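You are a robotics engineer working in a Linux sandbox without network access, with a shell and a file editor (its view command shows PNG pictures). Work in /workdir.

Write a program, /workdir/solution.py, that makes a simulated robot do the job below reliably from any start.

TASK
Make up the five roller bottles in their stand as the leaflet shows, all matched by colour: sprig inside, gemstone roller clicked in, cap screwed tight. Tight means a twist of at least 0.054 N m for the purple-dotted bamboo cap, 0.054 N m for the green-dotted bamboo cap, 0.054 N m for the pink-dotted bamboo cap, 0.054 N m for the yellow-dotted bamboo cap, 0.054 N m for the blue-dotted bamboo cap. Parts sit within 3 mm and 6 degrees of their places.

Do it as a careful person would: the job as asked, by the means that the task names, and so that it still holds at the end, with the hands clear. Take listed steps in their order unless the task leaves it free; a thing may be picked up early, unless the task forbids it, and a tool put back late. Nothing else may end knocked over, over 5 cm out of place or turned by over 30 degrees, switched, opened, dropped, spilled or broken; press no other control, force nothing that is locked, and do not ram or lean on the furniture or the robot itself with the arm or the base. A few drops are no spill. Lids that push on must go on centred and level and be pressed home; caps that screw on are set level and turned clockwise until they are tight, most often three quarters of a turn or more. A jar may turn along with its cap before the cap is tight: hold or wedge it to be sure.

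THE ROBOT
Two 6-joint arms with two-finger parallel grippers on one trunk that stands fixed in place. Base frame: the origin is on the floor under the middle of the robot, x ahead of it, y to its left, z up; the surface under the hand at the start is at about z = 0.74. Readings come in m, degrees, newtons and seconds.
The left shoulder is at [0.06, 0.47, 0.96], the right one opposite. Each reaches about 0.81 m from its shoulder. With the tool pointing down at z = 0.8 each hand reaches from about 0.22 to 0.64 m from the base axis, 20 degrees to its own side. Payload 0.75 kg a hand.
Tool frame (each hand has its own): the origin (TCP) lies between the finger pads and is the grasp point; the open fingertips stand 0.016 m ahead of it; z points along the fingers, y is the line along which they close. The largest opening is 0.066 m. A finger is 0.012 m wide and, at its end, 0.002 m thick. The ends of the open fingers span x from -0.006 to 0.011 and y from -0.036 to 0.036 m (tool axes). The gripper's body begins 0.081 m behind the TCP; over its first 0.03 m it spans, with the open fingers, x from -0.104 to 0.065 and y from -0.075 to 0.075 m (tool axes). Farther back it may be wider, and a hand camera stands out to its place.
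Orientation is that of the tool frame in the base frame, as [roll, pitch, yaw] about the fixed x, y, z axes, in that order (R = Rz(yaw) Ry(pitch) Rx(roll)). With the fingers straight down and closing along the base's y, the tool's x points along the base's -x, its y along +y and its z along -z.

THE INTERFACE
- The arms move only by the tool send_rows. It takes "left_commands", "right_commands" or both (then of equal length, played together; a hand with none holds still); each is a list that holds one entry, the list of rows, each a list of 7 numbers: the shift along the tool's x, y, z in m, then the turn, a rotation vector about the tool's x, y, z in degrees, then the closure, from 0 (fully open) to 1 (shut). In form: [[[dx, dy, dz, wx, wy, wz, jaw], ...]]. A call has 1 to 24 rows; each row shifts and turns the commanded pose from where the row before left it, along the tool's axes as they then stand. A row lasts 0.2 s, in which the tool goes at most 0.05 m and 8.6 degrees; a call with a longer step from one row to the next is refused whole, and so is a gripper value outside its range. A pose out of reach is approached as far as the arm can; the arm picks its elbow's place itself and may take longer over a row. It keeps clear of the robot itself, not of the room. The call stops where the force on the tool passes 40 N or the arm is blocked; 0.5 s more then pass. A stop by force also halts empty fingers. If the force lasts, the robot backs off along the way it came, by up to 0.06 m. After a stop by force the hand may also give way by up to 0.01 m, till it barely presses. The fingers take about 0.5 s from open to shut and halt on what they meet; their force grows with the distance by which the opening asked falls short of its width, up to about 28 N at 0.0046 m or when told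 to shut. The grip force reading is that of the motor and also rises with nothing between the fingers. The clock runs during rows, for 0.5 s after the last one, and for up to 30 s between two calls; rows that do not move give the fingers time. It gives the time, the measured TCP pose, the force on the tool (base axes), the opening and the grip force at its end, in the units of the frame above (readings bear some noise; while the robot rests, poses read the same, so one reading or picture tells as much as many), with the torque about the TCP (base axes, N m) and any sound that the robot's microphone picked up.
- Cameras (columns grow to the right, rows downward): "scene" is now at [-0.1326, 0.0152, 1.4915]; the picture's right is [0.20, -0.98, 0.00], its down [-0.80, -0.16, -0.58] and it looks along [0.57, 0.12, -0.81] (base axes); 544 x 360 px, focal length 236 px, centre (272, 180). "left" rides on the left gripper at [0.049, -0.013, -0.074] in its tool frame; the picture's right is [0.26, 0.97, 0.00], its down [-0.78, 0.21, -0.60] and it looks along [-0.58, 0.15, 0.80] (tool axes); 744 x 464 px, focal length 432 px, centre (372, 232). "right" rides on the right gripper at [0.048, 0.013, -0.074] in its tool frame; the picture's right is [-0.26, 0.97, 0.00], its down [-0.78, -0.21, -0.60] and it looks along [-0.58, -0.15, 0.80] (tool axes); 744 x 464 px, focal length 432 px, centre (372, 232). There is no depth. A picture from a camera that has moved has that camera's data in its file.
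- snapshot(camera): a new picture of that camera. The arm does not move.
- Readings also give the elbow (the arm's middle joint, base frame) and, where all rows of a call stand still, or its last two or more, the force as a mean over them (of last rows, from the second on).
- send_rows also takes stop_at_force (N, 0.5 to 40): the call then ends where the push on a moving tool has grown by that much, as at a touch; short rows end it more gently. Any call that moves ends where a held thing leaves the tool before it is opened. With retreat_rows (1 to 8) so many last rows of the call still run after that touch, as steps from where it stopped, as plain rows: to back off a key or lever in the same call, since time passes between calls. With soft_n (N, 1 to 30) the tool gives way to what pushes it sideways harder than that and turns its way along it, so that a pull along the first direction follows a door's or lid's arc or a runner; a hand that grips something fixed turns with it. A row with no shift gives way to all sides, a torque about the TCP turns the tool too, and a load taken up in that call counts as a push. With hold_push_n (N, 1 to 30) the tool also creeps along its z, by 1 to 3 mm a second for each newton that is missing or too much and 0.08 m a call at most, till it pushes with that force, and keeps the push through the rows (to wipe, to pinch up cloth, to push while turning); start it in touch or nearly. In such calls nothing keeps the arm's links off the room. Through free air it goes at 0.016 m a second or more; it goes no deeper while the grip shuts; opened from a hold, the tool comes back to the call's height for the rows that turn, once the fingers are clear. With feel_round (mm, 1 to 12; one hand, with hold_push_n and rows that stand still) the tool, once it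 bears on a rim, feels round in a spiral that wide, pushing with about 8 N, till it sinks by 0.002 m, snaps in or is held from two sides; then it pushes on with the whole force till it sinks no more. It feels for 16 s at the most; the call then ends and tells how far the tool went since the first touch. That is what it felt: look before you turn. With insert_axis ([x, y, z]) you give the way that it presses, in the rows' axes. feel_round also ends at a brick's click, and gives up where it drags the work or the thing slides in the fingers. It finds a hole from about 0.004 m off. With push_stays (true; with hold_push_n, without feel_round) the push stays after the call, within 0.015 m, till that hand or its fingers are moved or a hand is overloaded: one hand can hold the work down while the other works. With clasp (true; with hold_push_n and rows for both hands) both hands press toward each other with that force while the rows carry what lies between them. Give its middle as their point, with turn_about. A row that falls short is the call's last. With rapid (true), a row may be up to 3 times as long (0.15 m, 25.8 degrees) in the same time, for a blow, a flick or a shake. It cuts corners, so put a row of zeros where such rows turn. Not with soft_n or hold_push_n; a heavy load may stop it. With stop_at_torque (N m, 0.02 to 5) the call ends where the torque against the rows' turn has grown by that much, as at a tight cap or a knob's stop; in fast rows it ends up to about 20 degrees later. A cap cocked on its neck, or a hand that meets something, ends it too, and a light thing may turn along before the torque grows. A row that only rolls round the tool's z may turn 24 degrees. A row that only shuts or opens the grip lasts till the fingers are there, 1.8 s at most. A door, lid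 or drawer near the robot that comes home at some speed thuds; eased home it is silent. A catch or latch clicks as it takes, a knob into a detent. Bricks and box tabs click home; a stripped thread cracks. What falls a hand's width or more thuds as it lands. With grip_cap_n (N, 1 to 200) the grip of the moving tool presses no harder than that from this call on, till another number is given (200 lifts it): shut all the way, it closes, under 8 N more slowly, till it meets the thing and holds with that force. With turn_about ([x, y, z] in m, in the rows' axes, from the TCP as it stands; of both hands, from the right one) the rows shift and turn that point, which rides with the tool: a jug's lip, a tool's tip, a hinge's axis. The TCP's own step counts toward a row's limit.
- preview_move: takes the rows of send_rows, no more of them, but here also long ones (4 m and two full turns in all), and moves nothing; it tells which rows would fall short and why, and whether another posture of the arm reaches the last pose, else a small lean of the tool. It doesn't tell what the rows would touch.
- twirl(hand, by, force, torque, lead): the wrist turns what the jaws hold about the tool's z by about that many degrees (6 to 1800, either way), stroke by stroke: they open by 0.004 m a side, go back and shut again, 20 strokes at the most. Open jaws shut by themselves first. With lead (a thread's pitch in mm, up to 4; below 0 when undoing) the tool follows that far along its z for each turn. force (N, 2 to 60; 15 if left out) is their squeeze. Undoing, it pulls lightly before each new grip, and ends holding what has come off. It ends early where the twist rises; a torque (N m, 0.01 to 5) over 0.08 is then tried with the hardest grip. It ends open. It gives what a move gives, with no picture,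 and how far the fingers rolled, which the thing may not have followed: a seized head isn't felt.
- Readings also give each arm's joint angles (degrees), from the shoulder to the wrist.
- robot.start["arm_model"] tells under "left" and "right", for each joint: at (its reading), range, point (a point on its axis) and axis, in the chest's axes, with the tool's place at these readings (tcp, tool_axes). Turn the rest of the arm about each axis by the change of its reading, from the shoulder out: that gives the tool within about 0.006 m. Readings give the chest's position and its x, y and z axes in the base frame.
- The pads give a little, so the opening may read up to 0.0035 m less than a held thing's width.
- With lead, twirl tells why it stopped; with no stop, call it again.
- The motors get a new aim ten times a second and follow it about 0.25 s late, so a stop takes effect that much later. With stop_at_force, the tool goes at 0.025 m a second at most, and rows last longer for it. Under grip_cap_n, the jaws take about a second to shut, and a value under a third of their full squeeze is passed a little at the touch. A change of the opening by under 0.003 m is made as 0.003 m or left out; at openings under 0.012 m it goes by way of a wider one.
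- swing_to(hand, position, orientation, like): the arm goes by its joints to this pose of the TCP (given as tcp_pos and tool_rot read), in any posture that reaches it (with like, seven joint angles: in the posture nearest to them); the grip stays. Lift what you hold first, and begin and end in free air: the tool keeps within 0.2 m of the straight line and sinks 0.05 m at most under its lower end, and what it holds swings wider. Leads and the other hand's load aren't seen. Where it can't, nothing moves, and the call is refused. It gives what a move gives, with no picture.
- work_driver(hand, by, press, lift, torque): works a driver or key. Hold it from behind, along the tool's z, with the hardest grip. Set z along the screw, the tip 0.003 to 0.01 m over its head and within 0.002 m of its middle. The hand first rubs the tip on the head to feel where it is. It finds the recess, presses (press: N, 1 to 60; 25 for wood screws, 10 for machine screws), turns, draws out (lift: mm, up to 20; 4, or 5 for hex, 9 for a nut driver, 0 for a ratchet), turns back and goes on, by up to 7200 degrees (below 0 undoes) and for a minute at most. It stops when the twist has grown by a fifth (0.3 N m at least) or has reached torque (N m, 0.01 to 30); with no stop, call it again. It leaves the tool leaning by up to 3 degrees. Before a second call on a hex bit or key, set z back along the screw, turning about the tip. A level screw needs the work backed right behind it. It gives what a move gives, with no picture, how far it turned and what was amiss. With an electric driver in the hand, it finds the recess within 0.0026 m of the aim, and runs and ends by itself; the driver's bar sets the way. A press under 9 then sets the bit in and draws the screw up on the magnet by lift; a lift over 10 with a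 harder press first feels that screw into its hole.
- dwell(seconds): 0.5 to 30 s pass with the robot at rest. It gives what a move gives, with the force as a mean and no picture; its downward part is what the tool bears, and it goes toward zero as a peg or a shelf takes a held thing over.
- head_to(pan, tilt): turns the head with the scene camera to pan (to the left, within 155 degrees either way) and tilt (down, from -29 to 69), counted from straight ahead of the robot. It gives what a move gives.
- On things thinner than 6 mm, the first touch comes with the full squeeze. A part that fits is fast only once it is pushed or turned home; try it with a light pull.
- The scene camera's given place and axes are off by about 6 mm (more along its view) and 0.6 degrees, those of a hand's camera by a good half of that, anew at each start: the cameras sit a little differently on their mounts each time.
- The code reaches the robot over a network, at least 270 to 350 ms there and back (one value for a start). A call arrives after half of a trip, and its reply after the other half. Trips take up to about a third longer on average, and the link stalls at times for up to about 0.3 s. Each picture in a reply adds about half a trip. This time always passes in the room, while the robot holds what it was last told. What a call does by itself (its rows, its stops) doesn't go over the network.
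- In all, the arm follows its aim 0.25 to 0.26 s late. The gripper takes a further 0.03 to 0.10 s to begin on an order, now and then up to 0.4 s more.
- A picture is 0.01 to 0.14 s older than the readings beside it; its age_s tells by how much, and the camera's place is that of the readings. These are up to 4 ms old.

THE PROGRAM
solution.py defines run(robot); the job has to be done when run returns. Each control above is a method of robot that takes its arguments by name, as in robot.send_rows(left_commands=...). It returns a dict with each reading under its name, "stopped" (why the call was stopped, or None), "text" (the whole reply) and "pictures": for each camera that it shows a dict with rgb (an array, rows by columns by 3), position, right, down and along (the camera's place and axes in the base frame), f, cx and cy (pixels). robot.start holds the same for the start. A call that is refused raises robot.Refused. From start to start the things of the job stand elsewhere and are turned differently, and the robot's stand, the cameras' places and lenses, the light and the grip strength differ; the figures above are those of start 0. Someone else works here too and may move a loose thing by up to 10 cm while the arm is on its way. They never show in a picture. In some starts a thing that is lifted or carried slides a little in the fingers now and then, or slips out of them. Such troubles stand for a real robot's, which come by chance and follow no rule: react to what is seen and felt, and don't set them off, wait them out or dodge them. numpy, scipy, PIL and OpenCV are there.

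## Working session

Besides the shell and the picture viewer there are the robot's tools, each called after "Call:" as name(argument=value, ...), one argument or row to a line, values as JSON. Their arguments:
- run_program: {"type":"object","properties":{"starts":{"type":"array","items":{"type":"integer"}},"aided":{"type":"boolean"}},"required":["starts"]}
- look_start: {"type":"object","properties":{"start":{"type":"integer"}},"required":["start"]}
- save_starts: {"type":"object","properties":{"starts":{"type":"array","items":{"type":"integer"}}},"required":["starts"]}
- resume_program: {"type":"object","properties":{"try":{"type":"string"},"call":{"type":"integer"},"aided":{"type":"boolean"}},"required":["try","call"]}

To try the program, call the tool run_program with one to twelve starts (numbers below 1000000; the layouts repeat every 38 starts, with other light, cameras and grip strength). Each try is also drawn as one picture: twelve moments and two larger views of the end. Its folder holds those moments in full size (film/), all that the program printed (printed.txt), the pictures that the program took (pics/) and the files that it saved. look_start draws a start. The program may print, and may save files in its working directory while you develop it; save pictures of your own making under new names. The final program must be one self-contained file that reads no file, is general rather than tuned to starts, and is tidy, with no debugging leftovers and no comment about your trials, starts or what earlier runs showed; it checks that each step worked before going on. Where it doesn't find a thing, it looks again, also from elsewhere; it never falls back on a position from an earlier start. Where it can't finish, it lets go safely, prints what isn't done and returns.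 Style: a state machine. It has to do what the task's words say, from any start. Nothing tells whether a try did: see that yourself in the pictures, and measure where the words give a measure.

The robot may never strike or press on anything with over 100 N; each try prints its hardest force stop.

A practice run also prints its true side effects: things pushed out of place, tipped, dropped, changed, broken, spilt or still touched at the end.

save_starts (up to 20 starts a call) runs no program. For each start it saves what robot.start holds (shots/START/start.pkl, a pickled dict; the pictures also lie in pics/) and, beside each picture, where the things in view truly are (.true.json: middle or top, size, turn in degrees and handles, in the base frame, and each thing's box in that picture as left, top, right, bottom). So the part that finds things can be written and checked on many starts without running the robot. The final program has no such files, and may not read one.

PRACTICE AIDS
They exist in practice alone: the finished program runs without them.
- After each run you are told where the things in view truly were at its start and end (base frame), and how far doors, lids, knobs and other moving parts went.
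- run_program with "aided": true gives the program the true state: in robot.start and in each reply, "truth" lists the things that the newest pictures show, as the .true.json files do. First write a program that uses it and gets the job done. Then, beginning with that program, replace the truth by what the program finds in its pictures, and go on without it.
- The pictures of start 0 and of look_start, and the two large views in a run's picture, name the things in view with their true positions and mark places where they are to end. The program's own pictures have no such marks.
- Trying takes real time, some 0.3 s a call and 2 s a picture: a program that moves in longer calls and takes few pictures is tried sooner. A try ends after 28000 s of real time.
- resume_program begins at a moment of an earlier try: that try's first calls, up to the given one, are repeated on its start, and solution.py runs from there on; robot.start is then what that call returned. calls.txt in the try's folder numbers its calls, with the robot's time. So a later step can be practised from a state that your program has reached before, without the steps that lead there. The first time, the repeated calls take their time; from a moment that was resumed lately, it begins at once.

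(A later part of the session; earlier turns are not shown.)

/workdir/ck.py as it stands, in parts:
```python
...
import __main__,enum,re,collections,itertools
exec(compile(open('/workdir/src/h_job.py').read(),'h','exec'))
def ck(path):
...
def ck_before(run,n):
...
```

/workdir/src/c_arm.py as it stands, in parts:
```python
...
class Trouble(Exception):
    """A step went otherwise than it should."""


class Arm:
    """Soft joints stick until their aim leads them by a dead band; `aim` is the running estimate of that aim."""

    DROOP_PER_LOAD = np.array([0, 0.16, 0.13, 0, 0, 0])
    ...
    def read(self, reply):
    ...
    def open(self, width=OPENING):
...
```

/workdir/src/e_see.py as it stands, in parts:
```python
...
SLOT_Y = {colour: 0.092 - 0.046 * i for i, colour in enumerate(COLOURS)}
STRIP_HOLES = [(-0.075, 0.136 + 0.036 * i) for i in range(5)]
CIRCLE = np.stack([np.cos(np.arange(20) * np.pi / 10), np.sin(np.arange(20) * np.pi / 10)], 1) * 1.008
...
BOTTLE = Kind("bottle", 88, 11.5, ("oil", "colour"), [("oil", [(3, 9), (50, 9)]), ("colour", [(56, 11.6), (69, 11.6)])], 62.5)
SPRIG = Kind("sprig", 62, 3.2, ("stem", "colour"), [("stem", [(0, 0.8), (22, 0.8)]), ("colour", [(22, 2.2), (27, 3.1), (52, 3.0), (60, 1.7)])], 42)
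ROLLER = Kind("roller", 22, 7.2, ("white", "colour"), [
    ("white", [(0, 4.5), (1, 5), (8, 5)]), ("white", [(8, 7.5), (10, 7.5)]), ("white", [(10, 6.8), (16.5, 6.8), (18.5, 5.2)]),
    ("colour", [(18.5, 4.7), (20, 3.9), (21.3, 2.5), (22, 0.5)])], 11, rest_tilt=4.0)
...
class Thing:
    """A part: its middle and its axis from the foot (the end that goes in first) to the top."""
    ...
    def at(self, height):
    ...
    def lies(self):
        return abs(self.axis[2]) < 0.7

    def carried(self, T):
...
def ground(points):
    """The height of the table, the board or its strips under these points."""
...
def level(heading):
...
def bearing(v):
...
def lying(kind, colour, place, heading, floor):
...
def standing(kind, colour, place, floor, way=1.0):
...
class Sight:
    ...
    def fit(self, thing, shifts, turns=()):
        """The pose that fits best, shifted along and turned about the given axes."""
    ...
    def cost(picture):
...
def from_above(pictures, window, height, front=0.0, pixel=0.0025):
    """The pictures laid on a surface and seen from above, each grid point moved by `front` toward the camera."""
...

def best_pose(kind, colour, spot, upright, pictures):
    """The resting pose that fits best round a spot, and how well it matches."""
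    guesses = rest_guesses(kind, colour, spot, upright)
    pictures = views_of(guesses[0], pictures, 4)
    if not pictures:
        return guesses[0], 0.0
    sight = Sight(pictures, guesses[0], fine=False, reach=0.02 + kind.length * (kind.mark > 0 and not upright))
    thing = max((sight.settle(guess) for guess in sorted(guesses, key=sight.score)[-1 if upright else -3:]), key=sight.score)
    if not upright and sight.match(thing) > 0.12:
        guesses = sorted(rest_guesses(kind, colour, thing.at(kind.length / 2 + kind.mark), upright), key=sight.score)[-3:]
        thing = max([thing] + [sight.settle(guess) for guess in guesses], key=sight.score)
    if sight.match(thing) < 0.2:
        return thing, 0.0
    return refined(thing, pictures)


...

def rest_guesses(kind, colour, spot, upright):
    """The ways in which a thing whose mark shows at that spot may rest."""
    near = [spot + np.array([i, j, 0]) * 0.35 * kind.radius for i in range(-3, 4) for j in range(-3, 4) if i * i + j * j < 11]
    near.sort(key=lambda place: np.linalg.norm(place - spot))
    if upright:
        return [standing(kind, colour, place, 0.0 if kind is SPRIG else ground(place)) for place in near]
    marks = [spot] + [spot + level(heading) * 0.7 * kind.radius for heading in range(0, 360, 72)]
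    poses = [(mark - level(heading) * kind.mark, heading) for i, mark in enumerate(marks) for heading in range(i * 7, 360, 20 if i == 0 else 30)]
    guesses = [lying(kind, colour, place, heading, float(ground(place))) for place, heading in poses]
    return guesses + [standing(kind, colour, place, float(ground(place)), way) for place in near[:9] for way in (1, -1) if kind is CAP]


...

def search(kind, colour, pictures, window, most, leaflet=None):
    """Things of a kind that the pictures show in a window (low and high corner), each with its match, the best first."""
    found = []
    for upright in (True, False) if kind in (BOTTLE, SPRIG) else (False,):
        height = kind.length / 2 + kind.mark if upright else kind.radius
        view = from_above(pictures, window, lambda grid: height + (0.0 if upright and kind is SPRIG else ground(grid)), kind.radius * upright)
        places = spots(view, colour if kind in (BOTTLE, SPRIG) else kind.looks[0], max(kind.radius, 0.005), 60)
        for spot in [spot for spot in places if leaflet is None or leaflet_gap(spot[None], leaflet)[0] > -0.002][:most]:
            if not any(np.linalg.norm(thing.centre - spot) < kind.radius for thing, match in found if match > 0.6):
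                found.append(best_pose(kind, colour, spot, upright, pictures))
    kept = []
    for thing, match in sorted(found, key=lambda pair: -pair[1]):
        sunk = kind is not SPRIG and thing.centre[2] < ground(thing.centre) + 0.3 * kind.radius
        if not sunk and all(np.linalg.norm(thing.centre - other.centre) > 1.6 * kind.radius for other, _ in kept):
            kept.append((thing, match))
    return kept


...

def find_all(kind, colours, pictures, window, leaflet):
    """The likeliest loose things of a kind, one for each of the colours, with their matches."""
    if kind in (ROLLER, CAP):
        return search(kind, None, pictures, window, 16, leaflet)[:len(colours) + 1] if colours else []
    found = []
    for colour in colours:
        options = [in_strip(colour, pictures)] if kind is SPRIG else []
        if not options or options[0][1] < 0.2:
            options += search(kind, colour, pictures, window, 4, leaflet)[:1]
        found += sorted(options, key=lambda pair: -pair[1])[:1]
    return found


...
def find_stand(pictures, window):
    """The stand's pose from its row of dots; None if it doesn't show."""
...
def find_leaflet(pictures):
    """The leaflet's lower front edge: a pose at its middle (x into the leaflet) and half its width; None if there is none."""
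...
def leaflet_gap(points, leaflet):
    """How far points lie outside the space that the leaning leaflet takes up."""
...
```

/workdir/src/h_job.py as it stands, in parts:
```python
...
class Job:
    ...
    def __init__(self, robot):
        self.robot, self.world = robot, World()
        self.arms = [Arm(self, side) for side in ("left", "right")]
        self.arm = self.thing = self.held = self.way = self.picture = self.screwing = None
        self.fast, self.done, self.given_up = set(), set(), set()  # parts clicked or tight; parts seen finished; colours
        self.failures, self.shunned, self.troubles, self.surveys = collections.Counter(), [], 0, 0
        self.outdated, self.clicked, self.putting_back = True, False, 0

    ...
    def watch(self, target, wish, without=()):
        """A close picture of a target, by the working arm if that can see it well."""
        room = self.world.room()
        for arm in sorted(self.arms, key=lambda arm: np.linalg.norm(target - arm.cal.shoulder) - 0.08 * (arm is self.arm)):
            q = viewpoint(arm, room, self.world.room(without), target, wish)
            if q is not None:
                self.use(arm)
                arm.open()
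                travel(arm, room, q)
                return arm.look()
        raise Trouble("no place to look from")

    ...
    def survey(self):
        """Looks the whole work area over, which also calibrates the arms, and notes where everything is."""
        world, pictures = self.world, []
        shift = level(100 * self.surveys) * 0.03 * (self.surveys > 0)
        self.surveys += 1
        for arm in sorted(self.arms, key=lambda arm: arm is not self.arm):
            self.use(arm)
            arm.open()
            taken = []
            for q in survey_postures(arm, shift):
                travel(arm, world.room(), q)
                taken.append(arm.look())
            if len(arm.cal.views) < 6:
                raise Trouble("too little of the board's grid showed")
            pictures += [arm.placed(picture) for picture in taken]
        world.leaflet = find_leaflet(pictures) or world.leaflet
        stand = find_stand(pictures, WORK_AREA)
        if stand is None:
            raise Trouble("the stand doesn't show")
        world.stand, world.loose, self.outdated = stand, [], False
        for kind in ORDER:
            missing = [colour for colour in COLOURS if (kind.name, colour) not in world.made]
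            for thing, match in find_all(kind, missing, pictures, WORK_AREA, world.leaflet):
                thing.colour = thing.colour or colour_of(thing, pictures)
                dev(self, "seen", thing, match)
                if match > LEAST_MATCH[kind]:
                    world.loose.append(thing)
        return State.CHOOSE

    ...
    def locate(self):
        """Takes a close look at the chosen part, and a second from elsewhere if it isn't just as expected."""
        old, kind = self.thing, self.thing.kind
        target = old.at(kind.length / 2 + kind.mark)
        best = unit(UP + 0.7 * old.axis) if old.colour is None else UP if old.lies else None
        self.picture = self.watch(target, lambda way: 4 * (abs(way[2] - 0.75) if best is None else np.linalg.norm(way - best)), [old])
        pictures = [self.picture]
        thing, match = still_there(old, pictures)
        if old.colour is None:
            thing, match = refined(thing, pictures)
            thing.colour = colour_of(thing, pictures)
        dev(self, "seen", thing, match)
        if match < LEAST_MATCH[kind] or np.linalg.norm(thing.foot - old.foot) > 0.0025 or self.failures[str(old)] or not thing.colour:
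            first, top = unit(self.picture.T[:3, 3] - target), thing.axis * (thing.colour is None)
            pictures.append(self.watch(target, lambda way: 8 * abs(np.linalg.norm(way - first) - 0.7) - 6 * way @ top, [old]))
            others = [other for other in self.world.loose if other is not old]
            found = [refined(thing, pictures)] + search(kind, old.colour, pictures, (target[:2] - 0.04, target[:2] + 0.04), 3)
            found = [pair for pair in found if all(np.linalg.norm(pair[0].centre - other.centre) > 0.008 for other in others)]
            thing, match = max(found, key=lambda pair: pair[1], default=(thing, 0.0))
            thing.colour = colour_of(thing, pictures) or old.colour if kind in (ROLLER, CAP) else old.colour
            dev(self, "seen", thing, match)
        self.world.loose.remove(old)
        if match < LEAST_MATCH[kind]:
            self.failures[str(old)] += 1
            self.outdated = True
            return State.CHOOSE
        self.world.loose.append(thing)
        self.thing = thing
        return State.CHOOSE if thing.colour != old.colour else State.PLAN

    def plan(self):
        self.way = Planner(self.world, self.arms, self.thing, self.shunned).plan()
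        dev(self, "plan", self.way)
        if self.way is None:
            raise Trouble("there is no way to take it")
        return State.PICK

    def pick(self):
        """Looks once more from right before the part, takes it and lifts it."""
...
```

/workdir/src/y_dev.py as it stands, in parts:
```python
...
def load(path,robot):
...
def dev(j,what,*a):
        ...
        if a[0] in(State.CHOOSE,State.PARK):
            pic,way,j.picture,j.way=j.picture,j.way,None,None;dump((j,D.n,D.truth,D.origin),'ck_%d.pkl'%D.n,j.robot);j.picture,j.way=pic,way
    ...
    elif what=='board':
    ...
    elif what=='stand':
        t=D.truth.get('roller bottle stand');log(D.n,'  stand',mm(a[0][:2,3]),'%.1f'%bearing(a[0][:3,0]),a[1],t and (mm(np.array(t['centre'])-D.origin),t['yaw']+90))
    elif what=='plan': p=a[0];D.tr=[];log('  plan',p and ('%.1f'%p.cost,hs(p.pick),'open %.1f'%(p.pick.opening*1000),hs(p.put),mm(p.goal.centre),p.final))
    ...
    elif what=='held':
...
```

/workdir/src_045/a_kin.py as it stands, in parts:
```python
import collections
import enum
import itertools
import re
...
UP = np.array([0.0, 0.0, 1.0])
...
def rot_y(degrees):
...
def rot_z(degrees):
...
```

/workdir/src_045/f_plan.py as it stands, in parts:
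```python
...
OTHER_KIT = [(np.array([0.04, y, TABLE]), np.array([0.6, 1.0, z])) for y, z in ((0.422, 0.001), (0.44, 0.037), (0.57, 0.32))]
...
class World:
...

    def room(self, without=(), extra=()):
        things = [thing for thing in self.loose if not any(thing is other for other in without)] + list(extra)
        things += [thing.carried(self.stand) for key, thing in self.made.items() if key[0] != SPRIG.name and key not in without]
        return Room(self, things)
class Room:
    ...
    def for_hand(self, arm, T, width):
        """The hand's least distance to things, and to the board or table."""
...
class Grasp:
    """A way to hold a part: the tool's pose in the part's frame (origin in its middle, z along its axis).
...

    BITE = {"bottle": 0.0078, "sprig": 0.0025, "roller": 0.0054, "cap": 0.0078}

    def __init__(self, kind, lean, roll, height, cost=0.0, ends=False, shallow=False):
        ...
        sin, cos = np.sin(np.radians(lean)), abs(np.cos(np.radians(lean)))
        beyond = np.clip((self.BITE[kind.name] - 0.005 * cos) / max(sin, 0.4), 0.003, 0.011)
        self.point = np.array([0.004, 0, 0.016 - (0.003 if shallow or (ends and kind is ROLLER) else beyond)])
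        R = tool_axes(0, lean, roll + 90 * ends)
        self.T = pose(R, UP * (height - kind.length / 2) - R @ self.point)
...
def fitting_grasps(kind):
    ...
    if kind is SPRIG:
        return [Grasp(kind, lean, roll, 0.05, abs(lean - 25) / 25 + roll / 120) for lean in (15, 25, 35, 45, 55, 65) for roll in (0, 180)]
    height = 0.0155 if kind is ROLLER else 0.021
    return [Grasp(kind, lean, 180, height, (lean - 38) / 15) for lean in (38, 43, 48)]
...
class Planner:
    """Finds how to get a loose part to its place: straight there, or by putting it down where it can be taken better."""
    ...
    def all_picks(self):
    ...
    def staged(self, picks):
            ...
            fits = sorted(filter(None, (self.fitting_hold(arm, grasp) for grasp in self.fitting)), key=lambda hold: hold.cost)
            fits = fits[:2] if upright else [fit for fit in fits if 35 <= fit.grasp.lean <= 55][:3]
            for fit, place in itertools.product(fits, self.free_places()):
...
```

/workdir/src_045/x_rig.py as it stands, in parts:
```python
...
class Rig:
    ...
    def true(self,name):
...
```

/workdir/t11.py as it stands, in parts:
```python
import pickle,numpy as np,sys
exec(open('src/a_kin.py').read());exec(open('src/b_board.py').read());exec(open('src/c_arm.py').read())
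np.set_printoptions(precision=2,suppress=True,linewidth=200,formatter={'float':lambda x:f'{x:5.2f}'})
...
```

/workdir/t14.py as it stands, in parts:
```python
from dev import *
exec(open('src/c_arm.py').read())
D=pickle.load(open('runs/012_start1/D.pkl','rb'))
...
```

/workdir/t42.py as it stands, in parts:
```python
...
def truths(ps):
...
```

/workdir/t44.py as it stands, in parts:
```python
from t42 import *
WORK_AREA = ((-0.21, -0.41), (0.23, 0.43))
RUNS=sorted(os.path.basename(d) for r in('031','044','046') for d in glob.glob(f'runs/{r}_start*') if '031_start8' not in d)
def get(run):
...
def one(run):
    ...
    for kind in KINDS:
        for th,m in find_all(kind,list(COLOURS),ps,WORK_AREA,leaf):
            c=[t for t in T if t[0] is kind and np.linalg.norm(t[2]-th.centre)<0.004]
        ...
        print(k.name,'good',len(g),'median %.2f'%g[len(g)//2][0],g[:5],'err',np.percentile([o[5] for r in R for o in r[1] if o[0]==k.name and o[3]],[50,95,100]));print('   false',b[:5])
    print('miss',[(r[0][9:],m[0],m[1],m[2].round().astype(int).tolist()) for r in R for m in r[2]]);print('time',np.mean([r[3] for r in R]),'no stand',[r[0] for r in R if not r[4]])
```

View /workdir/v/a.png

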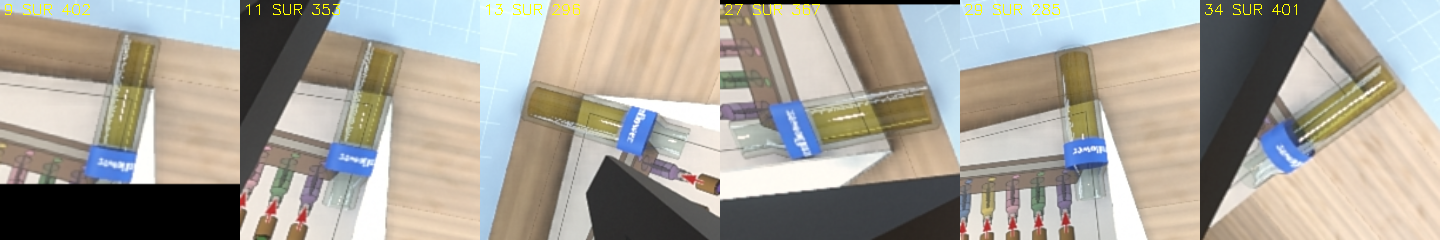

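```bash
cd /workdir && python - <<'E'
p='/workdir/src/e_see.py';s=open(p).read()
def rep(a,b):
    global s
    assert s.count(a)==1,(a,s.count(a))
    s=s.replace(a,b)
rep("abs(self.axis[2]) < 0.7\n","abs(self.axis[2]) < 0.85\n")
rep('''def best_pose(kind, colour, spot, upright, pictures):
    """The resting pose that fits best round a spot, and how well it matches."""
    guesses = rest_guesses(kind, colour, spot, upright)
''','''def best_pose(kind, colour, spot, tilt, pictures):
    """The resting pose that fits best round a spot, and how well it matches."""
    guesses, upright = rest_guesses(kind, colour, spot, tilt), tilt == UPRIGHT
''')
rep("thing.at(kind.length / 2 + kind.mark), upright), key=sight.score)[-3:]","thing.at(kind.length / 2 + kind.mark), tilt), key=sight.score)[-3:]")
rep('''def rest_guesses(kind, colour, spot, upright):
    """The ways in which a thing whose mark shows at that spot may rest."""''','''def rest_guesses(kind, colour, spot, tilt):
    """The ways in which a thing whose mark shows at that spot may rest with that tilt."""''')
rep('''    if upright:
        return [standing(kind, colour, place, 0.0''','''    if tilt == UPRIGHT:
        return [standing(kind, colour, place, 0.0''')
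rep('''    poses = [(mark - level(heading) * kind.mark, heading) for i, mark in enumerate(marks) for heading in range(i * 7, 360, 20 if i == 0 else 30)]
    guesses = [lying(kind, colour, place, heading, float(ground(place))) for place, heading in poses]
''','''    poses = [(mark, heading) for i, mark in enumerate(marks) for heading in range(i * 7, 360, 20 if i == 0 else 30)]
    if tilt == PROPPED:
        return [Thing(kind, colour, mark - axis * kind.mark, axis) for mark, heading in poses for axis in [rot_z(heading) @ rot_y(tilt) @ UP]]
    poses = [(mark - level(heading) * kind.mark, heading) for mark, heading in poses]
    guesses = [lying(kind, colour, place, heading, float(ground(place))) for place, heading in poses]
''')
rep('''    for upright in (True, False) if kind in (BOTTLE, SPRIG) else (False,):
        height = kind.length / 2 + kind.mark if upright else kind.radius
        view = from_above(pictures, window, lambda grid: height + (0.0 if upright and kind is SPRIG else ground(grid)), kind.radius * upright)
''','''    for tilt in {BOTTLE: (UPRIGHT, LYING, PROPPED), SPRIG: (UPRIGHT, LYING)}.get(kind, (LYING,)):
        if tilt == PROPPED and any(match > 0.5 for _, match in found):
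            break
        upright = tilt == UPRIGHT
        height = (rot_y(tilt) @ [-kind.radius, 0, kind.length / 2 + kind.mark])[2]
        view = from_above(pictures, window, lambda grid: height + (0.0 if upright and kind is SPRIG else ground(grid)), kind.radius * upright)
''')
rep("found.append(best_pose(kind, colour, spot, upright, pictures))","found.append(best_pose(kind, colour, spot, tilt, pictures))")
rep('''STRIP_HOLES =''','''UPRIGHT, PROPPED, LYING = 0, 48, 90  # tilts at which things rest
STRIP_HOLES =''')
open(p,'w').write(s)
E
cat > t62.py <<'E'
from t44 import *
exec(open('src/h_job.py').read().split('State = ')[0])
ps=get('046_start23');leaf=find_leaflet(ps);print(leaf[0][:3,3],leaf[1],bearing(leaf[0][:3,0]))
t0=time.time()
for th,m in search(BOTTLE,'blue',ps,WORK_AREA,4,leaf): print(th.centre*1000,th.axis,m,np.degrees(np.arccos(th.axis[2])),leaflet_gap(th.at(0.0625)[None],leaf))
print(time.time()-t0,[t for t in truths(ps) if t[0] is BOTTLE and t[1]=='blue'])
E
python t62.py
```

```text
[ 0.19 -0.02 -0.01] 0.2237499999999998 3.6102857133020003
[174.56 195.59  28.99] [0.74 0.02 0.67] 0.5112776756286621 48.000000000051585 [0.01]
[  11.63 -190.51   44.  ] [0. 0. 1.] 0.0 8.102757220463912e-05 [0.21]
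[-63.78 165.16  62.  ] [0. 0. 1.] 0.0 8.102757220463912e-05 [0.26]
[  14.27 -103.21   44.  ] [0. 0. 1.] 0.0 8.102757220463912e-05 [0.2]
[  31.56 -180.42   11.5 ] [-0.88 -0.47  0.  ] 0.0 90.0 [0.19]
[ 22.02 -71.19  11.5 ] [ 0.01 -1.    0.  ] 0.0 90.0 [0.17]
[-72.68 158.14  29.5 ] [0.09 1.   0.  ] 0.0 90.0 [0.25]
[ -58.95 -240.92   11.5 ] [0.59 0.81 0.  ] 0.0 90.0 [0.25]
[-83.11 166.26  55.99] [-0.32  0.67  0.67] 0.0 48.000000000051585 [0.28]
2.501715660095215 [(<dev.Kind object at 0x7ffb35d3eba0>, 'blue', array([0.17, 0.2 , 0.03]), {'name': 'cornflower roller bottle', 'centre': [0.649, 0.231, 0.777], 'size': [0.023, 0.023, 0.088], 'yaw': -125.0, 'tilt': 47, 'foot_top_z': [0.735, 0.819], 'n': 64})]
```

```bash
cd /workdir && cat > t63.py <<'E'
from ck import *
np.set_printoptions(precision=3,suppress=True)
def hs(h): return '%s%s%d/%d%+d q3=%d q5=%d'%(h.arm.side[0],'E' if h.grasp.ends else 'S' if h.grasp.shallow else '',h.grasp.lean,h.grasp.roll//180,h.spin,h.q[2],h.q[4])
for n in 66,300:
  j=ck_before('046_start23',n);w=j.world
  t=Thing(BOTTLE,'blue',np.array([174.56,195.59,28.99])/1000,[0.74,0.02,0.67]);w.loose.append(t)
  P=Planner(w,j.arms,t,[]);t0=time.time()
  print([(hs(h),round(h.cost,1),h.opening) for h in P.all_picks()[:8]])
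  p=P.plan();print(p and (p.cost,hs(p.pick),hs(p.put),p.goal.centre,p.goal.axis,p.final),time.time()-t0)
  print(P.room_now.for_hand(p.pick.arm,p.pick.T,p.pick.opening))
E
python t63.py
```

```text
[('l75/0+0 q3=59 q5=42', np.float64(0.3), 0.033), ('l75/1+0 q3=62 q5=40', np.float64(0.3), 0.033)]
(np.float64(5.662286288610815), 'l75/0+0 q3=59 q5=42', 'l75/0+0 q3=79 q5=54', array([-0.05 ,  0.07 ,  0.011]), array([-0.869, -0.494,  0.   ]), False) 0.7341692447662354
(np.float64(0.005132326932633154), np.float64(0.03105726820716817))
[('l90/0+0 q3=75 q5=24', np.float64(0.2), 0.033), ('l90/1+0 q3=77 q5=24', np.float64(0.2), 0.033), ('l75/0+0 q3=59 q5=42', np.float64(0.3), 0.033), ('l75/1+0 q3=62 q5=40', np.float64(0.3), 0.033), ('l105/0+0 q3=84 q5=-29', np.float64(0.6), 0.033)]
(np.float64(5.538916176773923), 'l90/0+0 q3=75 q5=24', 'l90/0+0 q3=94 q5=47', array([-0.11 ,  0.105,  0.011]), array([-0.03, -1.  ,  0.  ]), False) 0.8177132606506348
(np.float64(0.005309739189700676), np.float64(0.030193798785125202))
```

```bash
cd /workdir && python - <<'E'
def edit(p,pairs):
    s=open(p).read()
    for a,b in pairs:
        assert s.count(a)==1,(a,s.count(a))
        s=s.replace(a,b)
    open(p,'w').write(s)
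edit('/workdir/src/f_plan.py',[
('"sprig": 0.0025,','"sprig": 0.0032,'),
('''        beyond = np.clip((self.BITE[kind.name] - 0.005 * cos) / max(sin, 0.4), 0.003, 0.011)
        self.point = np.array([0.004, 0, 0.016 - (0.003 if shallow or (ends and kind is ROLLER) else beyond)])
''','''        least, most = (0.0, 0.003) if shallow or (ends and kind is ROLLER) else (0.003, 0.011)
        beyond = np.clip((self.BITE[kind.name] - 0.005 * cos) / max(sin, 0.4), least if kind is SPRIG else 0.003, most)
        self.point = np.array([0.004, 0, 0.016 - beyond])
'''),
('''        return [Grasp(kind, lean, roll, 0.05, abs(lean - 25) / 25 + roll / 120) for lean in (15, 25, 35, 45, 55, 65) for roll in (0, 180)]
''','''        return [Grasp(kind, lean, roll, 0.05 - 0.004 * shallow, abs(lean - 25) / 25 + roll / 120 + 1.5 * shallow, shallow=shallow)
                for lean in (15, 25, 35, 45, 55, 65) for roll in (0, 180) for shallow in (False, True) if lean > 40 or not shallow]
'''),
('''[fit for fit in fits if 35 <= fit.grasp.lean <= 55][:3]''','''[fit for fit in fits if (fit.grasp.shallow if self.thing.kind is SPRIG else fit.grasp.lean >= 35)][:3]'''),
('''    def plan(self):
        direct = self.direct()
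        if direct and direct.cost < 4.5:
''','''    def plan(self, moves):
        """The best plan; the more often the part has been moved already, the more a direct one may cost."""
        direct = self.direct()
        if direct and direct.cost < 4.5 + 4 * moves:
'''),
])
edit('/workdir/src/h_job.py',[
('self.shunned).plan()','self.shunned).plan(self.failures[f"moving {self.thing}"])'),
])
E
sed -i 's/P.plan()/P.plan(0)/' t63.py; grep -l "\.plan()" t*.py | tr '\n' ' '; sed -i 's/\.plan()/.plan(0)/' t26.py t54.py 2>/dev/null
cat >> t61.py <<'E'
    p=P.plan(0);print('PLAN',p.cost,p.final,p.pick.grasp.lean,p.pick.grasp.shallow,p.pick.spin,p.put.grasp.point,p.goal.centre,p.goal.axis)
E
python t61.py | tail -40 | cut -c1-160
python - <<'E'
import json,glob,numpy as np
P=[]
for d in glob.glob('/workdir/shots/*'):
    T={}
    for f in glob.glob(d+'/pics/*.true.json'):
        j=json.load(open(f));L=j if isinstance(j,list) else j.get('things',j)
        for t in L: T[t['name']]=t
    P+=[(k,t['centre']) for k,t in T.items() if 'centre' in t and any(w in k for w in('bottle','cap','ball','sprig')) and 'stand' not in k and 'candle' not in k]
c=np.array([p[1] for p in P]);print(c.min(0),c.max(0))
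E
grep "MOVED rose" runs/046_start10/log.txt | head -3 | cut -c1-200
```

```text
t26.py right 15 0 reach 0.2 [ 67.  60.  87.  53. -50. 153.] [np.float64(-5.5), np.float64(-69.9)] [] None
right 15 180 reach 0.2 [ 67.  59.  88.  53. -50. -27.] [np.float64(-3.8), np.float64(-30.2)] [] None
right 25 0 reach 0.2 [ 66.  56.  88.  62. -39. 144.] [np.float64(-2.5), np.float64(-46.3)] [] None
right 25 180 reach 0.2 [ 66.  55.  87.  63. -38. -37.] [np.float64(-3.8), np.float64(-13.0)] [] None
right 35 0 reach 0.4 [ 65.  53.  85.  80. -29. 126.] [np.float64(-1.8), np.float64(-21.0)] [] None
right 35 180 reach 0.4 [ 64.  52.  85.  82. -28. -57.] [np.float64(0.2), np.float64(-2.6)] [] None
right 45 0 reach 0.3 [ 63.  51.  81. -68.  26. -86.] [np.float64(-2.0), np.float64(-2.5)] [] None
right 45 0 reach 0.3 [ 63.  51.  80. -68.  26. -87.] [np.float64(-0.8), np.float64(-0.3)] [] None
right 45 180 reach 0.3 [ 63.  51.  79. -66.  26.  91.] [np.float64(3.1), np.float64(-2.5)] [] None
right 45 180 reach 0.2 [ 62.  51.  79. -65.  26.  89.] [np.float64(4.8), np.float64(-0.3)] 1.2 None
right 55 0 reach 0.1 [  61.   52.   73.  -36.   31. -119.] [np.float64(1.3), np.float64(-2.1)] [] None
right 55 0 reach 0.1 [  61.   52.   73.  -35.   31. -120.] [np.float64(3.4), np.float64(0.0)] 0.9 None
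right 55 180 reach 0.1 [ 61.  53.  71. -34.  32.  58.] [np.float64(4.8), np.float64(-2.1)] [] None
right 55 180 reach 0.1 [ 61.  53.  71. -33.  32.  58.] [np.float64(4.8), np.float64(0.0)] 0.7 None
right 65 0 reach 0.0 [  59.   55.   63.  -16.   43. -139.] [np.float64(4.8), np.float64(-1.6)] [] None
right 65 0 reach 0.0 [  59.   55.   62.  -16.   44. -139.] [np.float64(4.8), np.float64(0.0)] 0.6 None
right 65 180 reach 0.0 [ 59.  56.  60. -15.  44.  40.] [np.float64(4.8), np.float64(-1.6)] [] None
right 65 180 reach 0.0 [ 59.  56.  59. -15.  45.  39.] [np.float64(4.8), np.float64(0.0)] 0.6 None
3.89406320667867 8.250688730161029
PLAN 3.89406320667867 True 55 True 0 [0.   0.   0.02] [0.05 0.09 0.09] [0. 0. 1.]
left 15 0 reach 0.3 [  30.   58.   93.  -70.  -62. -152.] [np.float64(-24.0), np.float64(-78.9)] [] 0.4
left 15 180 reach 0.3 [ 30.  57.  94. -71. -61.  29.] [np.float64(-24.0), np.float64(-39.2)] [] 1.9
left 25 0 reach 0.4 [  31.   53.   95.  -78.  -51. -144.] [np.float64(-23.9), np.float64(-55.3)] [] 0.0
left 25 180 reach 0.4 [ 32.  52.  95. -78. -51.  37.] [np.float64(-10.4), np.float64(-22.0)] [] 1.5
left 35 0 reach 0.5 [  33.   49.   94.  -89.  -42. -133.] [np.float64(-13.8), np.float64(-30.0)] [] 0.5
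left 35 180 reach 0.5 [ 34.  48.  94. -89. -42.  49.] [np.float64(-4.2), np.float64(-4.2)] [] 2.0
left 45 0 reach 0.3 [36. 46. 92. 74. 38. 65.] [np.float64(1.6), np.float64(-3.9)] [] 1.0
left 45 0 reach 0.3 [36. 46. 92. 74. 38. 66.] [np.float64(1.7), np.float64(-1.8)] [] 2.5
left 45 180 reach 0.3 [  36.   46.   91.   73.   38. -113.] [np.float64(1.6), np.float64(-2.5)] [] 2.5
left 45 180 reach 0.3 [  37.   46.   91.   73.   38. -112.] [np.float64(1.6), np.float64(-0.3)] 4.2 4.0
left 55 0 reach 0.2 [39. 45. 88. 52. 37. 88.] [np.float64(1.6), np.float64(-2.1)] [] 1.4
left 55 0 reach 0.2 [39. 45. 87. 51. 37. 89.] [np.float64(1.7), np.float64(0.0)] 3.8 2.9
left 55 180 reach 0.2 [ 39.  45.  86.  51.  37. -90.] [np.float64(1.6), np.float64(-2.1)] [] 2.9
left 55 180 reach 0.1 [ 39.  45.  86.  50.  37. -89.] [np.float64(1.8), np.float64(0.0)] 3.4 4.4
left 65 0 reach 0.1 [ 41.  46.  81.  30.  41. 110.] [np.float64(2.3), np.float64(-1.6)] [] 1.6
left 65 0 reach 0.1 [ 42.  46.  81.  30.  41. 111.] [np.float64(1.9), np.float64(0.0)] 2.9 3.1
left 65 180 reach 0.1 [ 42.  46.  80.  30.  42. -68.] [np.float64(2.2), np.float64(-1.6)] [] 3.4
left 65 180 reach 0.1 [ 42.  47.  79.  29.  42. -68.] [np.float64(3.1), np.float64(0.0)] 1.2 4.9
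6.71634319652026 8.531379403861084
PLAN 6.71634319652026 True 55 True 0 [0.   0.   0.02] [0.05 0.09 0.09] [0. 0. 1.]
[ 0.267 -0.51   0.747] [0.734 0.513 0.873]
```

```bash
cd /workdir && python - <<'E'
def edit(p,pairs):
    s=open(p).read()
    for a,b in pairs:
        assert s.count(a)==1,(a,s.count(a))
        s=s.replace(a,b)
    open(p,'w').write(s)
edit('/workdir/src/f_plan.py',[
('''        least, most = (0.0, 0.003) if shallow or (ends and kind is ROLLER) else (0.003, 0.011)
        beyond = np.clip((self.BITE[kind.name] - 0.005 * cos) / max(sin, 0.4), least if kind is SPRIG else 0.003, most)
''','''        least, most = 0.0 if shallow and kind is SPRIG else 0.003, 0.003 if shallow or (ends and kind is ROLLER) else 0.011
        beyond = np.clip((self.BITE[kind.name] - 0.005 * cos) / max(sin, 0.4), least, most)
''')])
import json,glob,numpy as np
P=[]
for d in glob.glob('/workdir/shots/*'):
    T={}
    for f in glob.glob(d+'/pics/*.true.json'):
        j=json.load(open(f));L=j if isinstance(j,list) else j.get('things',j)
        for t in L: T[t['name']]=t
    if 'roller bottle stand' not in T: print(d,'no stand');continue
    o=np.array(T['roller bottle stand']['centre'])-[0.04,0,0.014]
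    P+=[(d.split('/')[-1],k[:24],((np.array(t['centre'])-o)*1000).round().astype(int).tolist(),o[:2].round(3).tolist()) for k,t in T.items() if 'centre' in t and any(w in k for w in('bottle','cap','ball','sprig')) and 'stand' not in k and 'candle' not in k]
P=[p for p in P if int(p[0])<38]
for ax in 0,1:
    P.sort(key=lambda p:p[2][ax]);print(*P[:4],*P[-4:],sep='\n');print()
E
grep -n "MOVED" runs/046_start10/log.txt | grep -i "rose\|quartz" | head -3 | cut -c1-200;  grep -n "pink roller" runs/046_start10/log.txt | head -12 | cut -c1-200
```

```text
/workdir/shots/3 no stand
/workdir/shots/1039 no stand
/workdir/shots/23 no stand
/workdir/shots/1019 no stand
/workdir/shots/8 no stand
/workdir/shots/1024 no stand
/workdir/shots/5 no stand
/workdir/shots/17 no stand
/workdir/shots/35 no stand
/workdir/shots/1029 no stand
/workdir/shots/1022 no stand
/workdir/shots/26 no stand
/workdir/shots/27 no stand
/workdir/shots/1020 no stand
/workdir/shots/21 no stand
/workdir/shots/1000 no stand
/workdir/shots/1016 no stand
/workdir/shots/1028 no stand
/workdir/shots/2 no stand
/workdir/shots/1006 no stand
/workdir/shots/1005 no stand
/workdir/shots/1002 no stand
/workdir/shots/1008 no stand
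/workdir/shots/1012 no stand
/workdir/shots/11 no stand
/workdir/shots/1032 no stand
/workdir/shots/25 no stand
/workdir/shots/13 no stand
/workdir/shots/6 no stand
/workdir/shots/14 no stand
/workdir/shots/1037 no stand
/workdir/shots/1033 no stand
/workdir/shots/1031 no stand
/workdir/shots/19 no stand
/workdir/shots/1027 no stand
/workdir/shots/29 no stand
/workdir/shots/1021 no stand
/workdir/shots/30 no stand
/workdir/shots/1034 no stand
/workdir/shots/24 no stand
/workdir/shots/1003 no stand
/workdir/shots/1001 no stand
/workdir/shots/1013 no stand
/workdir/shots/7 no stand
/workdir/shots/1035 no stand
/workdir/shots/31 no stand
/workdir/shots/20 no stand
/workdir/shots/1011 no stand
/workdir/shots/1023 no stand
/workdir/shots/18 no stand
/workdir/shots/15 no stand
/workdir/shots/1007 no stand
/workdir/shots/16 no stand
/workdir/shots/1017 no stand
/workdir/shots/1 no stand
/workdir/shots/28 no stand
/workdir/shots/1014 no stand
/workdir/shots/34 no stand
('10', 'rose quartz roller ball', [-175, -180, -2], [0.475, 0.035])
('33', 'amethyst roller ball', [-158, 149, -2], [0.425, -0.215])
('10', 'amethyst roller ball', [-100, -51, 7], [0.475, 0.035])
('10', 'jade roller ball', [-100, -303, 7], [0.475, 0.035])
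('9', 'lapis roller ball', [183, -285, -2], [0.375, 0.135])
('0', 'rosemary roller bottle', [189, 243, 35], [0.425, -0.015])
('22', 'heather roller bottle', [191, 163, 2], [0.425, 0.035])
('12', 'roller bottle leaflet', [309, 87, 124], [0.425, 0.085])

('12', 'amethyst roller ball', [110, -370, -2], [0.425, 0.085])
('32', 'rose quartz roller ball', [-78, -369, -2], [0.475, 0.035])
('36', 'amethyst roller ball', [-96, -365, -2], [0.475, 0.085])
('4', 'green-dotted bamboo cap', [118, -364, 3], [0.425, 0.085])
('10', 'rosemary roller bottle', [107, 370, 3], [0.475, 0.035])
('22', 'rosemary roller bottle', [97, 374, 35], [0.425, 0.035])
('33', 'lavender roller bottle', [36, 375, 35], [0.425, -0.215])
('9', 'rosemary roller bottle', [57, 378, 2], [0.375, 0.135])

17:63   seen pink roller [-174.6 -179.8 -1.8] [ 6.3 -7.7 -0.7] m 0.69  err [0.4 0.2 0.2] tilt 94
227:721   seen pink roller [-174.6 -179.9 -1.8] [ 6.3 -7.8 -0.7] m 0.66  err [0.4 0.1 0.2] tilt 94
265:796 LOCATE pink roller t=1128
266:801   seen pink roller [-174.5 -179.7 -1.8] [ 6.3 -7.7 -0.7] m 0.90  err [0.5 0.3 0.2] tilt 94
267:801 PLAN pink roller t=1133
269:801 PICK pink roller t=1134
270:805   seen pink roller [-170.4 -178.6 -1.8] [ 7.8 -6.2 -0.7] m 0.00  err [49.6 -76.6 0.2] tilt 94
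272:805 RECOVER pink roller t=1139
413:1235 VERIFY pink roller t=1704
416:1240   seen pink roller [45.8 -3.2 105.0] [ 0.  0. 10.] m 0.08  err [265.8 98.8 107.0] tilt 94 (old)
417:1240   height pink roller None
420:1243   seen pink roller [45.6 -1.7 110.7] [ 0.  0. 10.] m 0.01  err [265.6 100.3 112.7] tilt 94 (old)
```

```bash
cd /workdir && cat > ed.py <<'E'
def edit(p,pairs):
    p='/workdir/src/'+p
    s=open(p).read()
    for a,b in pairs:
        assert s.count(a)==1,(a,s.count(a))
        s=s.replace(a,b)
    open(p,'w').write(s)
E
python - <<'E'
from ed import edit
edit('e_see.py',[
('def search(kind, colour, pictures, window, most, leaflet=None):\n    """Things of a kind that the pictures show in a window (low and high corner), each with its match, the best first."""',
 'def search(kind, colour, pictures, window, most, is_open):\n    """Things of a kind in the open spots of a window (low and high corner), each with its match, the best first."""'),
('[spot for spot in places if leaflet is None or leaflet_gap(spot[None], leaflet)[0] > -0.002][:most]','list(filter(is_open, places))[:most]'),
('def find_all(kind, colours, pictures, window, leaflet):','def find_all(kind, colours, pictures, window, is_open):'),
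('search(kind, None, pictures, window, 16, leaflet)','search(kind, None, pictures, window, 16, is_open)'),
('search(kind, colour, pictures, window, 4, leaflet)','search(kind, colour, pictures, window, 4, is_open)'),
])
edit('f_plan.py',[
('''    def room(self, without=(), extra=()):
        things = [thing for thing in self.loose if not any(thing is other for other in without)] + list(extra)
''','''    def is_open(self, spot):
        """Whether a part may be at a spot: neither in the leaflet's pictures nor among the other kit."""
        on_leaflet = self.leaflet is not None and leaflet_gap(spot[None], self.leaflet)[0] < -0.002
        return not on_leaflet and not (spot[:2] > OTHER_KIT[1][0][:2]).all()

    def room(self, without=()):
        things = [thing for thing in self.loose if not any(thing is other for other in without)]
''')])
edit('h_job.py',[
('WORK_AREA = ((-0.21, -0.41), (0.23, 0.43))','WORK_AREA = np.array([(-0.21, -0.41), (0.23, 0.43)])'),
('''        """Looks the whole work area over, which also calibrates the arms, and notes where everything is."""
        world, pictures = self.world, []
        shift = level(100 * self.surveys) * 0.03 * (self.surveys > 0)
        self.surveys += 1
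''','''        """Looks the whole work area over, which also calibrates the arms, and notes where everything is.

        Later surveys look from other places and farther out, and closely round the spot from which a part has gone."""
        world, pictures = self.world, []
        shift = level(100 * self.surveys) * min(0.03 * self.surveys, 0.06)
        area = WORK_AREA + np.array([[-0.09], [0.09]]) * (self.surveys > 0)
        self.surveys += 1
        if self.gone_from is not None:
            for heading in 45, 135, 225, 315:
                with contextlib.suppress(NoView):
                    pictures.append(self.watch(self.gone_from + 0.06 * level(heading), lambda way: -4 * way[2]))
            self.gone_from = None
'''),
('stand = find_stand(pictures, WORK_AREA)','stand = find_stand(pictures, area)'),
('find_all(kind, missing, pictures, WORK_AREA, world.leaflet)','find_all(kind, missing, pictures, area, world.is_open)'),
('(target[:2] - 0.04, target[:2] + 0.04), 3)','(target[:2] - 0.04, target[:2] + 0.04), 3, self.world.is_open)'),
('''            self.failures[str(old)] += 1
            self.outdated = True
''','''            self.failures[str(old)] += 1
            self.outdated, self.gone_from = True, old.centre
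'''),
('self.picture = self.screwing = None','self.picture = self.screwing = self.gone_from = None'),
('raise Trouble("no place to look from")','raise NoView("there is no place to look from")'),
])
edit('c_arm.py',[('''    """A step went otherwise than it should."""
''','''    """A step went otherwise than it should."""


class NoView(Trouble):
    """No camera can be brought to look at a spot."""
''')])
edit('a_kin.py',[('import collections\n','import collections\nimport contextlib\n')])
E
grep -n "extra" src/[a-h]_*.py; cat dev.py | head -12; sed -i 's/^WORK_AREA = .*/WORK_AREA = np.array([(-0.21, -0.41), (0.23, 0.43)])+np.array([[-1],[1]])*float(os.environ.get("WIDE",0))/; s/for th,m in find_all(kind,list(COLOURS),ps,WORK_AREA,leaf)/w=World();w.leaflet=leaf\n        for th,m in find_all(kind,list(COLOURS),ps,WORK_AREA,w.is_open)/' t44.py; time WIDE=0.09 python t44.py CAP ROLLER BOTTLE SPRIG 2>&1 | tail -12 | cut -c1-700
```

```text
import pickle,cv2,numpy as np,glob,json,sys,os,time
def dev(*a): pass
for _f in ('a_kin','b_board','c_arm','d_shape','e_see','f_plan','g_move'):
    if os.path.exists(f'/workdir/src/{_f}.py'): exec(compile(open(f'/workdir/src/{_f}.py').read(),_f,'exec'))
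from mont import mont
np.set_printoptions(precision=2,suppress=True,linewidth=200)
def mk(d):
    p=Picture.__new__(Picture);p.__dict__.update(d);return p
def pics_of(path):
    s=pickle.load(open(path,'rb'));return s,[mk(d) for d in s['pics']]
def survey(n):
    d=sorted(os.path.dirname(f) for f in glob.glob(f'/workdir/runs/*_start{n}/survey.pkl'))[-1];s,ps=pics_of(d+'/survey.pkl')
cap good 165 median 0.74 [(0.61, '1035', 'None'), (0.61, '1035', 'pink'), (0.61, '36', 'yellow'), (0.61, '36', 'yellow'), (0.61, '4', 'None')] err [0.68 1.37 2.36]
   false [(0.37, '10', 'pink', [-78, 221, 29]), (0.36, '10', 'pink', [-78, 221, 30]), (0.33, '3', 'pink', [-74, 223, 25]), (0.31, '2', 'pink', [-75, 223, 23]), (0.3, '5', 'pink', [-76, 222, 24])]
roller good 164 median 0.81 [(0.66, '10', 'green'), (0.67, '10', 'green'), (0.68, '1013', 'None'), (0.68, '4', 'yellow'), (0.69, '10', 'None')] err [0.57 1.06 1.31]
   false [(0.75, '4', 'blue', [92, -318, 7]), (0.52, '3', None, [-277, 181, -2]), (0.52, '1037', 'green', [67, -371, 4]), (0.48, '1037', 'green', [70, -373, -2]), (0.47, '10', None, [222, -210, -2])]
bottle good 165 median 0.66 [(0.51, '23', 'blue'), (0.52, '1013', 'green'), (0.53, '22', 'yellow'), (0.54, '3', 'purple'), (0.55, '1035', 'green')] err [0.61 1.49 2.34]
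   false []
sprig good 165 median 0.67 [(0.32, '22', 'yellow'), (0.36, '1035', 'yellow'), (0.42, '1007', 'green'), (0.42, '13', 'yellow'), (0.46, '22', 'green')] err [0. 0. 0.]
   false []
miss [('1021', 'roller', 'green', [95, 658, 50]), ('1021', 'roller', 'green', [95, 658, 50])]
time 16.737173788475268 no stand []
real	5m18.668s
user	9m17.084s
sys	0m27.031s
```

```bash
cd /workdir && grep -H "STOP\|TROUBLE\|ASTRAY" runs/046_start*/log.txt | grep -v "torque" | cut -c10-190; grep "lapis roller\|blue roller" runs/046_start4/log.txt | head -4 | cut -c1-160
```

```text
start10/log.txt:504  STOP stopped in row 2 (left hand): the held thing left the tool; the commanded pose is now the 
start10/log.txt:565  STOP stopped in row 2 (left hand): the held thing left the tool; the commanded pose is now the 
start10/log.txt:805  TROUBLE it isn't where it was | w 23.6 [-171.5 -182.6 58.4] [ 51.2  24.4 108.1   6.2  46.1 -84.9]
start1019/log.txt:848  TROUBLE it doesn't go in | w 12.9 [42.4 8.5 132.2] [ 41.9  37.7  76.3  13.9  28.6 153. ]
start1021/log.txt:563  STOP stopped in row 2 (right hand): the held thing left the tool; the commanded pose is now the
start1037/log.txt:457  STOP stopped in row 2 (left hand): the held thing left the tool; the commanded pose is now the 
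start1037/log.txt:536  STOP stopped in row 1 (left hand): the held thing left the tool; the commanded pose is now the 
start1037/log.txt:536  TROUBLE stopped in row 1 (left hand): the held thing left the tool; the commanded pose is now the measured one | w 6.6 [-75.1 240.9 65.6] [ 25.3  27.4 105.6 -
start1037/log.txt:551  STOP stopped in row 1 (left hand): the held thing left the tool; the commanded pose is now the 
start1037/log.txt:551  TROUBLE stopped in row 1 (left hand): the held thing left the tool; the commanded pose is now the measured one | w 6.2 [-74.9 242.4 63.2] [ 25.2  27.3 106.2 -
start1037/log.txt:757  STOP stopped in row 2 (left hand): the held thing left the tool; the commanded pose is now the 
start1037/log.txt:771  STOP stopped in row 2 (left hand): the held thing left the tool; the commanded pose is now the 
start1037/log.txt:870  STOP stopped in row 2 (left hand): the held thing left the tool; the commanded pose is now the 
start1037/log.txt:875  STOP stopped in row 2 (left hand): the held thing left the tool; the commanded pose is now the 
start1037/log.txt:936  TROUBLE the fingers didn't get hold of it | w 11.4 [-90.9 -70.5 16.2] [  50.8   48.1   72.2    0.4   61.3 -127.8]
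start13/log.txt:300  STOP stopped in row 2 (left hand): the held thing left the tool; the commanded pose is now the 
start13/log.txt:516  TROUBLE it slipped out of the fingers | w 7.0 [47.3 93.7 181.6] [ 28.1  20.8  90.6   1.6  44.3 -18.9]
start18/log.txt:220  TROUBLE it doesn't go down | w 22.6 [40.7 4.2 91.5] [48.4 52.9 60.5  1.7 19.   3.1]
start18/log.txt:453  STOP stopped in row 2 (left hand): the held thing left the tool; the commanded pose is now the 
start18/log.txt:882  ASTRAY [ 53.   23.5 102.9 -12.1  -0.9 -42.6] leg [ 53.   23.6 102.8  -5.9 -15.  -49.2] [ 53.   23.6 102.8  -5.9  15.  -49.2] [-66.1 54.9 165.8]
start23/log.txt:260  ASTRAY [52.8 45.7 69.3 67.4  0.9 35.1] leg [53.1 45.9 69.4 74.1 15.  27.9] [ 53.1  45.9  69.4  74.1 -15.   27.9] [13.7 -130.1 171.3]
start23/log.txt:412  ASTRAY [52.8 46.7 68.7 84.5  1.6 17. ] leg [53.1 46.5 68.5 73.7 15.  28.1] [ 53.1  46.5  68.5  73.7 -15.   28.1] [12.4 -134.4 166.2]
start23/log.txt:568  ASTRAY [57.6 41.6 68.9 81.  -1.2 -9.5] leg [ 57.5  41.7  68.8  73.  -15.   -1. ] [57.5 41.7 68.8 73.  15.  -1. ] [-27.0 -162.6 228.4]
start23/log.txt:1075  STOP stopped in row 2 (left hand): the held thing left the tool; the commanded pose is now the 
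start23/log.txt:1800  TROUBLE it isn't where it was | w 32.6 [59.3 -167.9 72.2] [ 32.7  48.5  61.5   9.   60.3 -45.5]
start36/log.txt:619  TROUBLE it isn't where it was | w 24.0 [-135.2 -111.1 55.8] [  47.1   34.2  105.9   82.1   28.3 -119.6]
start4/log.txt:335  STOP stopped in row 2 (left hand): the held thing left the tool; the commanded pose is now the 
start4/log.txt:611  TROUBLE it isn't where it was | w 23.9 [-29.1 40.9 72.1] [ 51.2  34.3  87.4 -15.3  56.4  84.5]
start7/log.txt:341  STOP stopped in row 2 (left hand): the held thing left the tool; the commanded pose is now the 
start7/log.txt:499  STOP stopped in row 2 (left hand): the held thing left the tool; the commanded pose is now the 
start8/log.txt:357  STOP stopped in row 2 (left hand): the held thing left the tool; the commanded pose is now the 
start8/log.txt:440  STOP stopped in row 2 (left hand): the held thing left the tool; the commanded pose is now the 
start8/log.txt:563  STOP stopped in row 2 (left hand): the held thing left the tool; the commanded pose is now the 
start9/log.txt:411  STOP stopped in row 2 (left hand): the held thing left the tool; the commanded pose is now the 
64   seen blue roller [92.2 -317.8 7.2] [-9.  -4.3 -0.7] m 0.75 
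552 LOCATE blue roller t=791
556   seen blue roller [92.2 -318.8 7.2] [-9.1 -4.2 -0.7] m 0.71  err [0.2 0.2 0.2] tilt 96
556 PLAN blue roller t=796
```

```bash
cd /workdir && awk '$1>=520 && $1<=600' runs/046_start1037/log.txt | grep -v MOVED | cut -c1-220 | head -40; echo; awk '$1>=495 && $1<=520' runs/046_start13/log.txt | grep -v MOVED | cut -c1-220|head -12;  echo; awk '$1>=905 && $1<=940' runs/046_start1037/log.txt | grep -v MOVED | cut -c1-220|head
```

```text
535   grip w 6.2 f 2.9 miss [-1.0 -1.4 -0.1] 6.4/1.9 6.6/0.7 7.3/0.1 6.6/0.0 6.4/2.6 6.6/0.1 7.0/0.0 6.6/0.9 6.2/2.9
536  STOP stopped in row 1 (left hand): the held thing left the tool; the commanded pose is now the 
536  TROUBLE stopped in row 1 (left hand): the held thing left the tool; the commanded pose is now the measured one | w 6.6 [-75.1 240.9 65.6] [ 25.3  27.4 105.6 -19.9  68.  143.2]
536 RECOVER purple sprig t=753
537 SET_DOWN purple sprig t=754
541   held m 0.75 moved [-1.0 1.2 1.6] prior  err [-0.7 1.9 0.6] tilt 1 w 6.2 f 2.6
551  STOP stopped in row 1 (left hand): the held thing left the tool; the commanded pose is now the 
551  TROUBLE stopped in row 1 (left hand): the held thing left the tool; the commanded pose is now the measured one | w 6.2 [-74.9 242.4 63.2] [ 25.2  27.3 106.2 -20.3  66.9 143.1]
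551 RECOVER purple sprig t=778
552 SET_DOWN purple sprig t=779
556   held m 0.56 moved [0.6 -2.0 -2.3] prior  err [-1.1 1.4 -2.2] tilt 3 w 6.2 f 2.2
561 LOCATE purple sprig t=792
564   seen purple sprig [-79.3 246.8 31.0] [ 0.  0. 10.] m 0.01  err [0.7 -26.2 10.0] tilt 90
567   seen purple sprig [-80.2 273.5 21.2] [-2.6  9.7  0. ] m 0.71  err [-0.2 0.5 0.2] tilt 90
567 PLAN purple sprig t=798
567 PICK purple sprig t=800
571   seen purple sprig [-80.0 272.8 21.2] [-2.7  9.6  0. ] m 0.74  err [-0.0 -0.2 0.2] tilt 90
571   seen purple sprig [-80.2 272.8 21.2] [-2.6  9.7  0. ] m 0.72  err [-0.2 -0.2 0.2] tilt 90
596   grip w 4.6 f 20.0 miss [-0.2 -0.1 0.4] 6.6/0.9 6.8/0.1 6.4/1.7 6.8/0.5 6.4/1.9 6.6/1.1 6.4/2.3 4.6/20.0
597 SET_DOWN purple sprig t=855

496   seen purple sprig [-76.0 242.5 31.0] [ 0.  0. 10.] m 0.74  err [-1.0 -1.5 -0.0] tilt 0
496   seen purple sprig [-74.7 244.0 31.0] [ 0.  0. 10.] m 0.69  err [0.3 -0.0 -0.0] tilt 0
512   grip w 5.4 f 20.1 miss [0.7 -0.0 1.7] 7.0/0.5 6.7/1.5 6.5/2.9 5.4/20.1
513 INSERT purple sprig t=765
516   held m 0.00 moved [-0.5 -0.4 -0.2] prior  err [122.2 -152.5 116.5] tilt 5 (old) w 7.0 f 0.0
516  TROUBLE it slipped out of the fingers | w 7.0 [47.3 93.7 181.6] [ 28.1  20.8  90.6   1.6  44.3 -18.9]
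516 RECOVER purple sprig t=769
520 SURVEY purple sprig t=773

936   grip w 11.4 f 0.0 miss [0.1 -0.4 -0.0] 6.6/0.5 7.3/0.0 6.6/0.7 7.0/0.0 6.6/1.0 6.6/0.2 6.8/0.1 6.6/0.9 6.8/0.2 6.4/1.3 6.8/0.1 6.4/1.8
936  TROUBLE the fingers didn't get hold of it | w 11.4 [-90.9 -70.5 16.2] [  50.8   48.1   72.2    0.4   61.3 -127.8]
936 RECOVER purple sprig t=1354
939 LOCATE purple sprig t=1357
```

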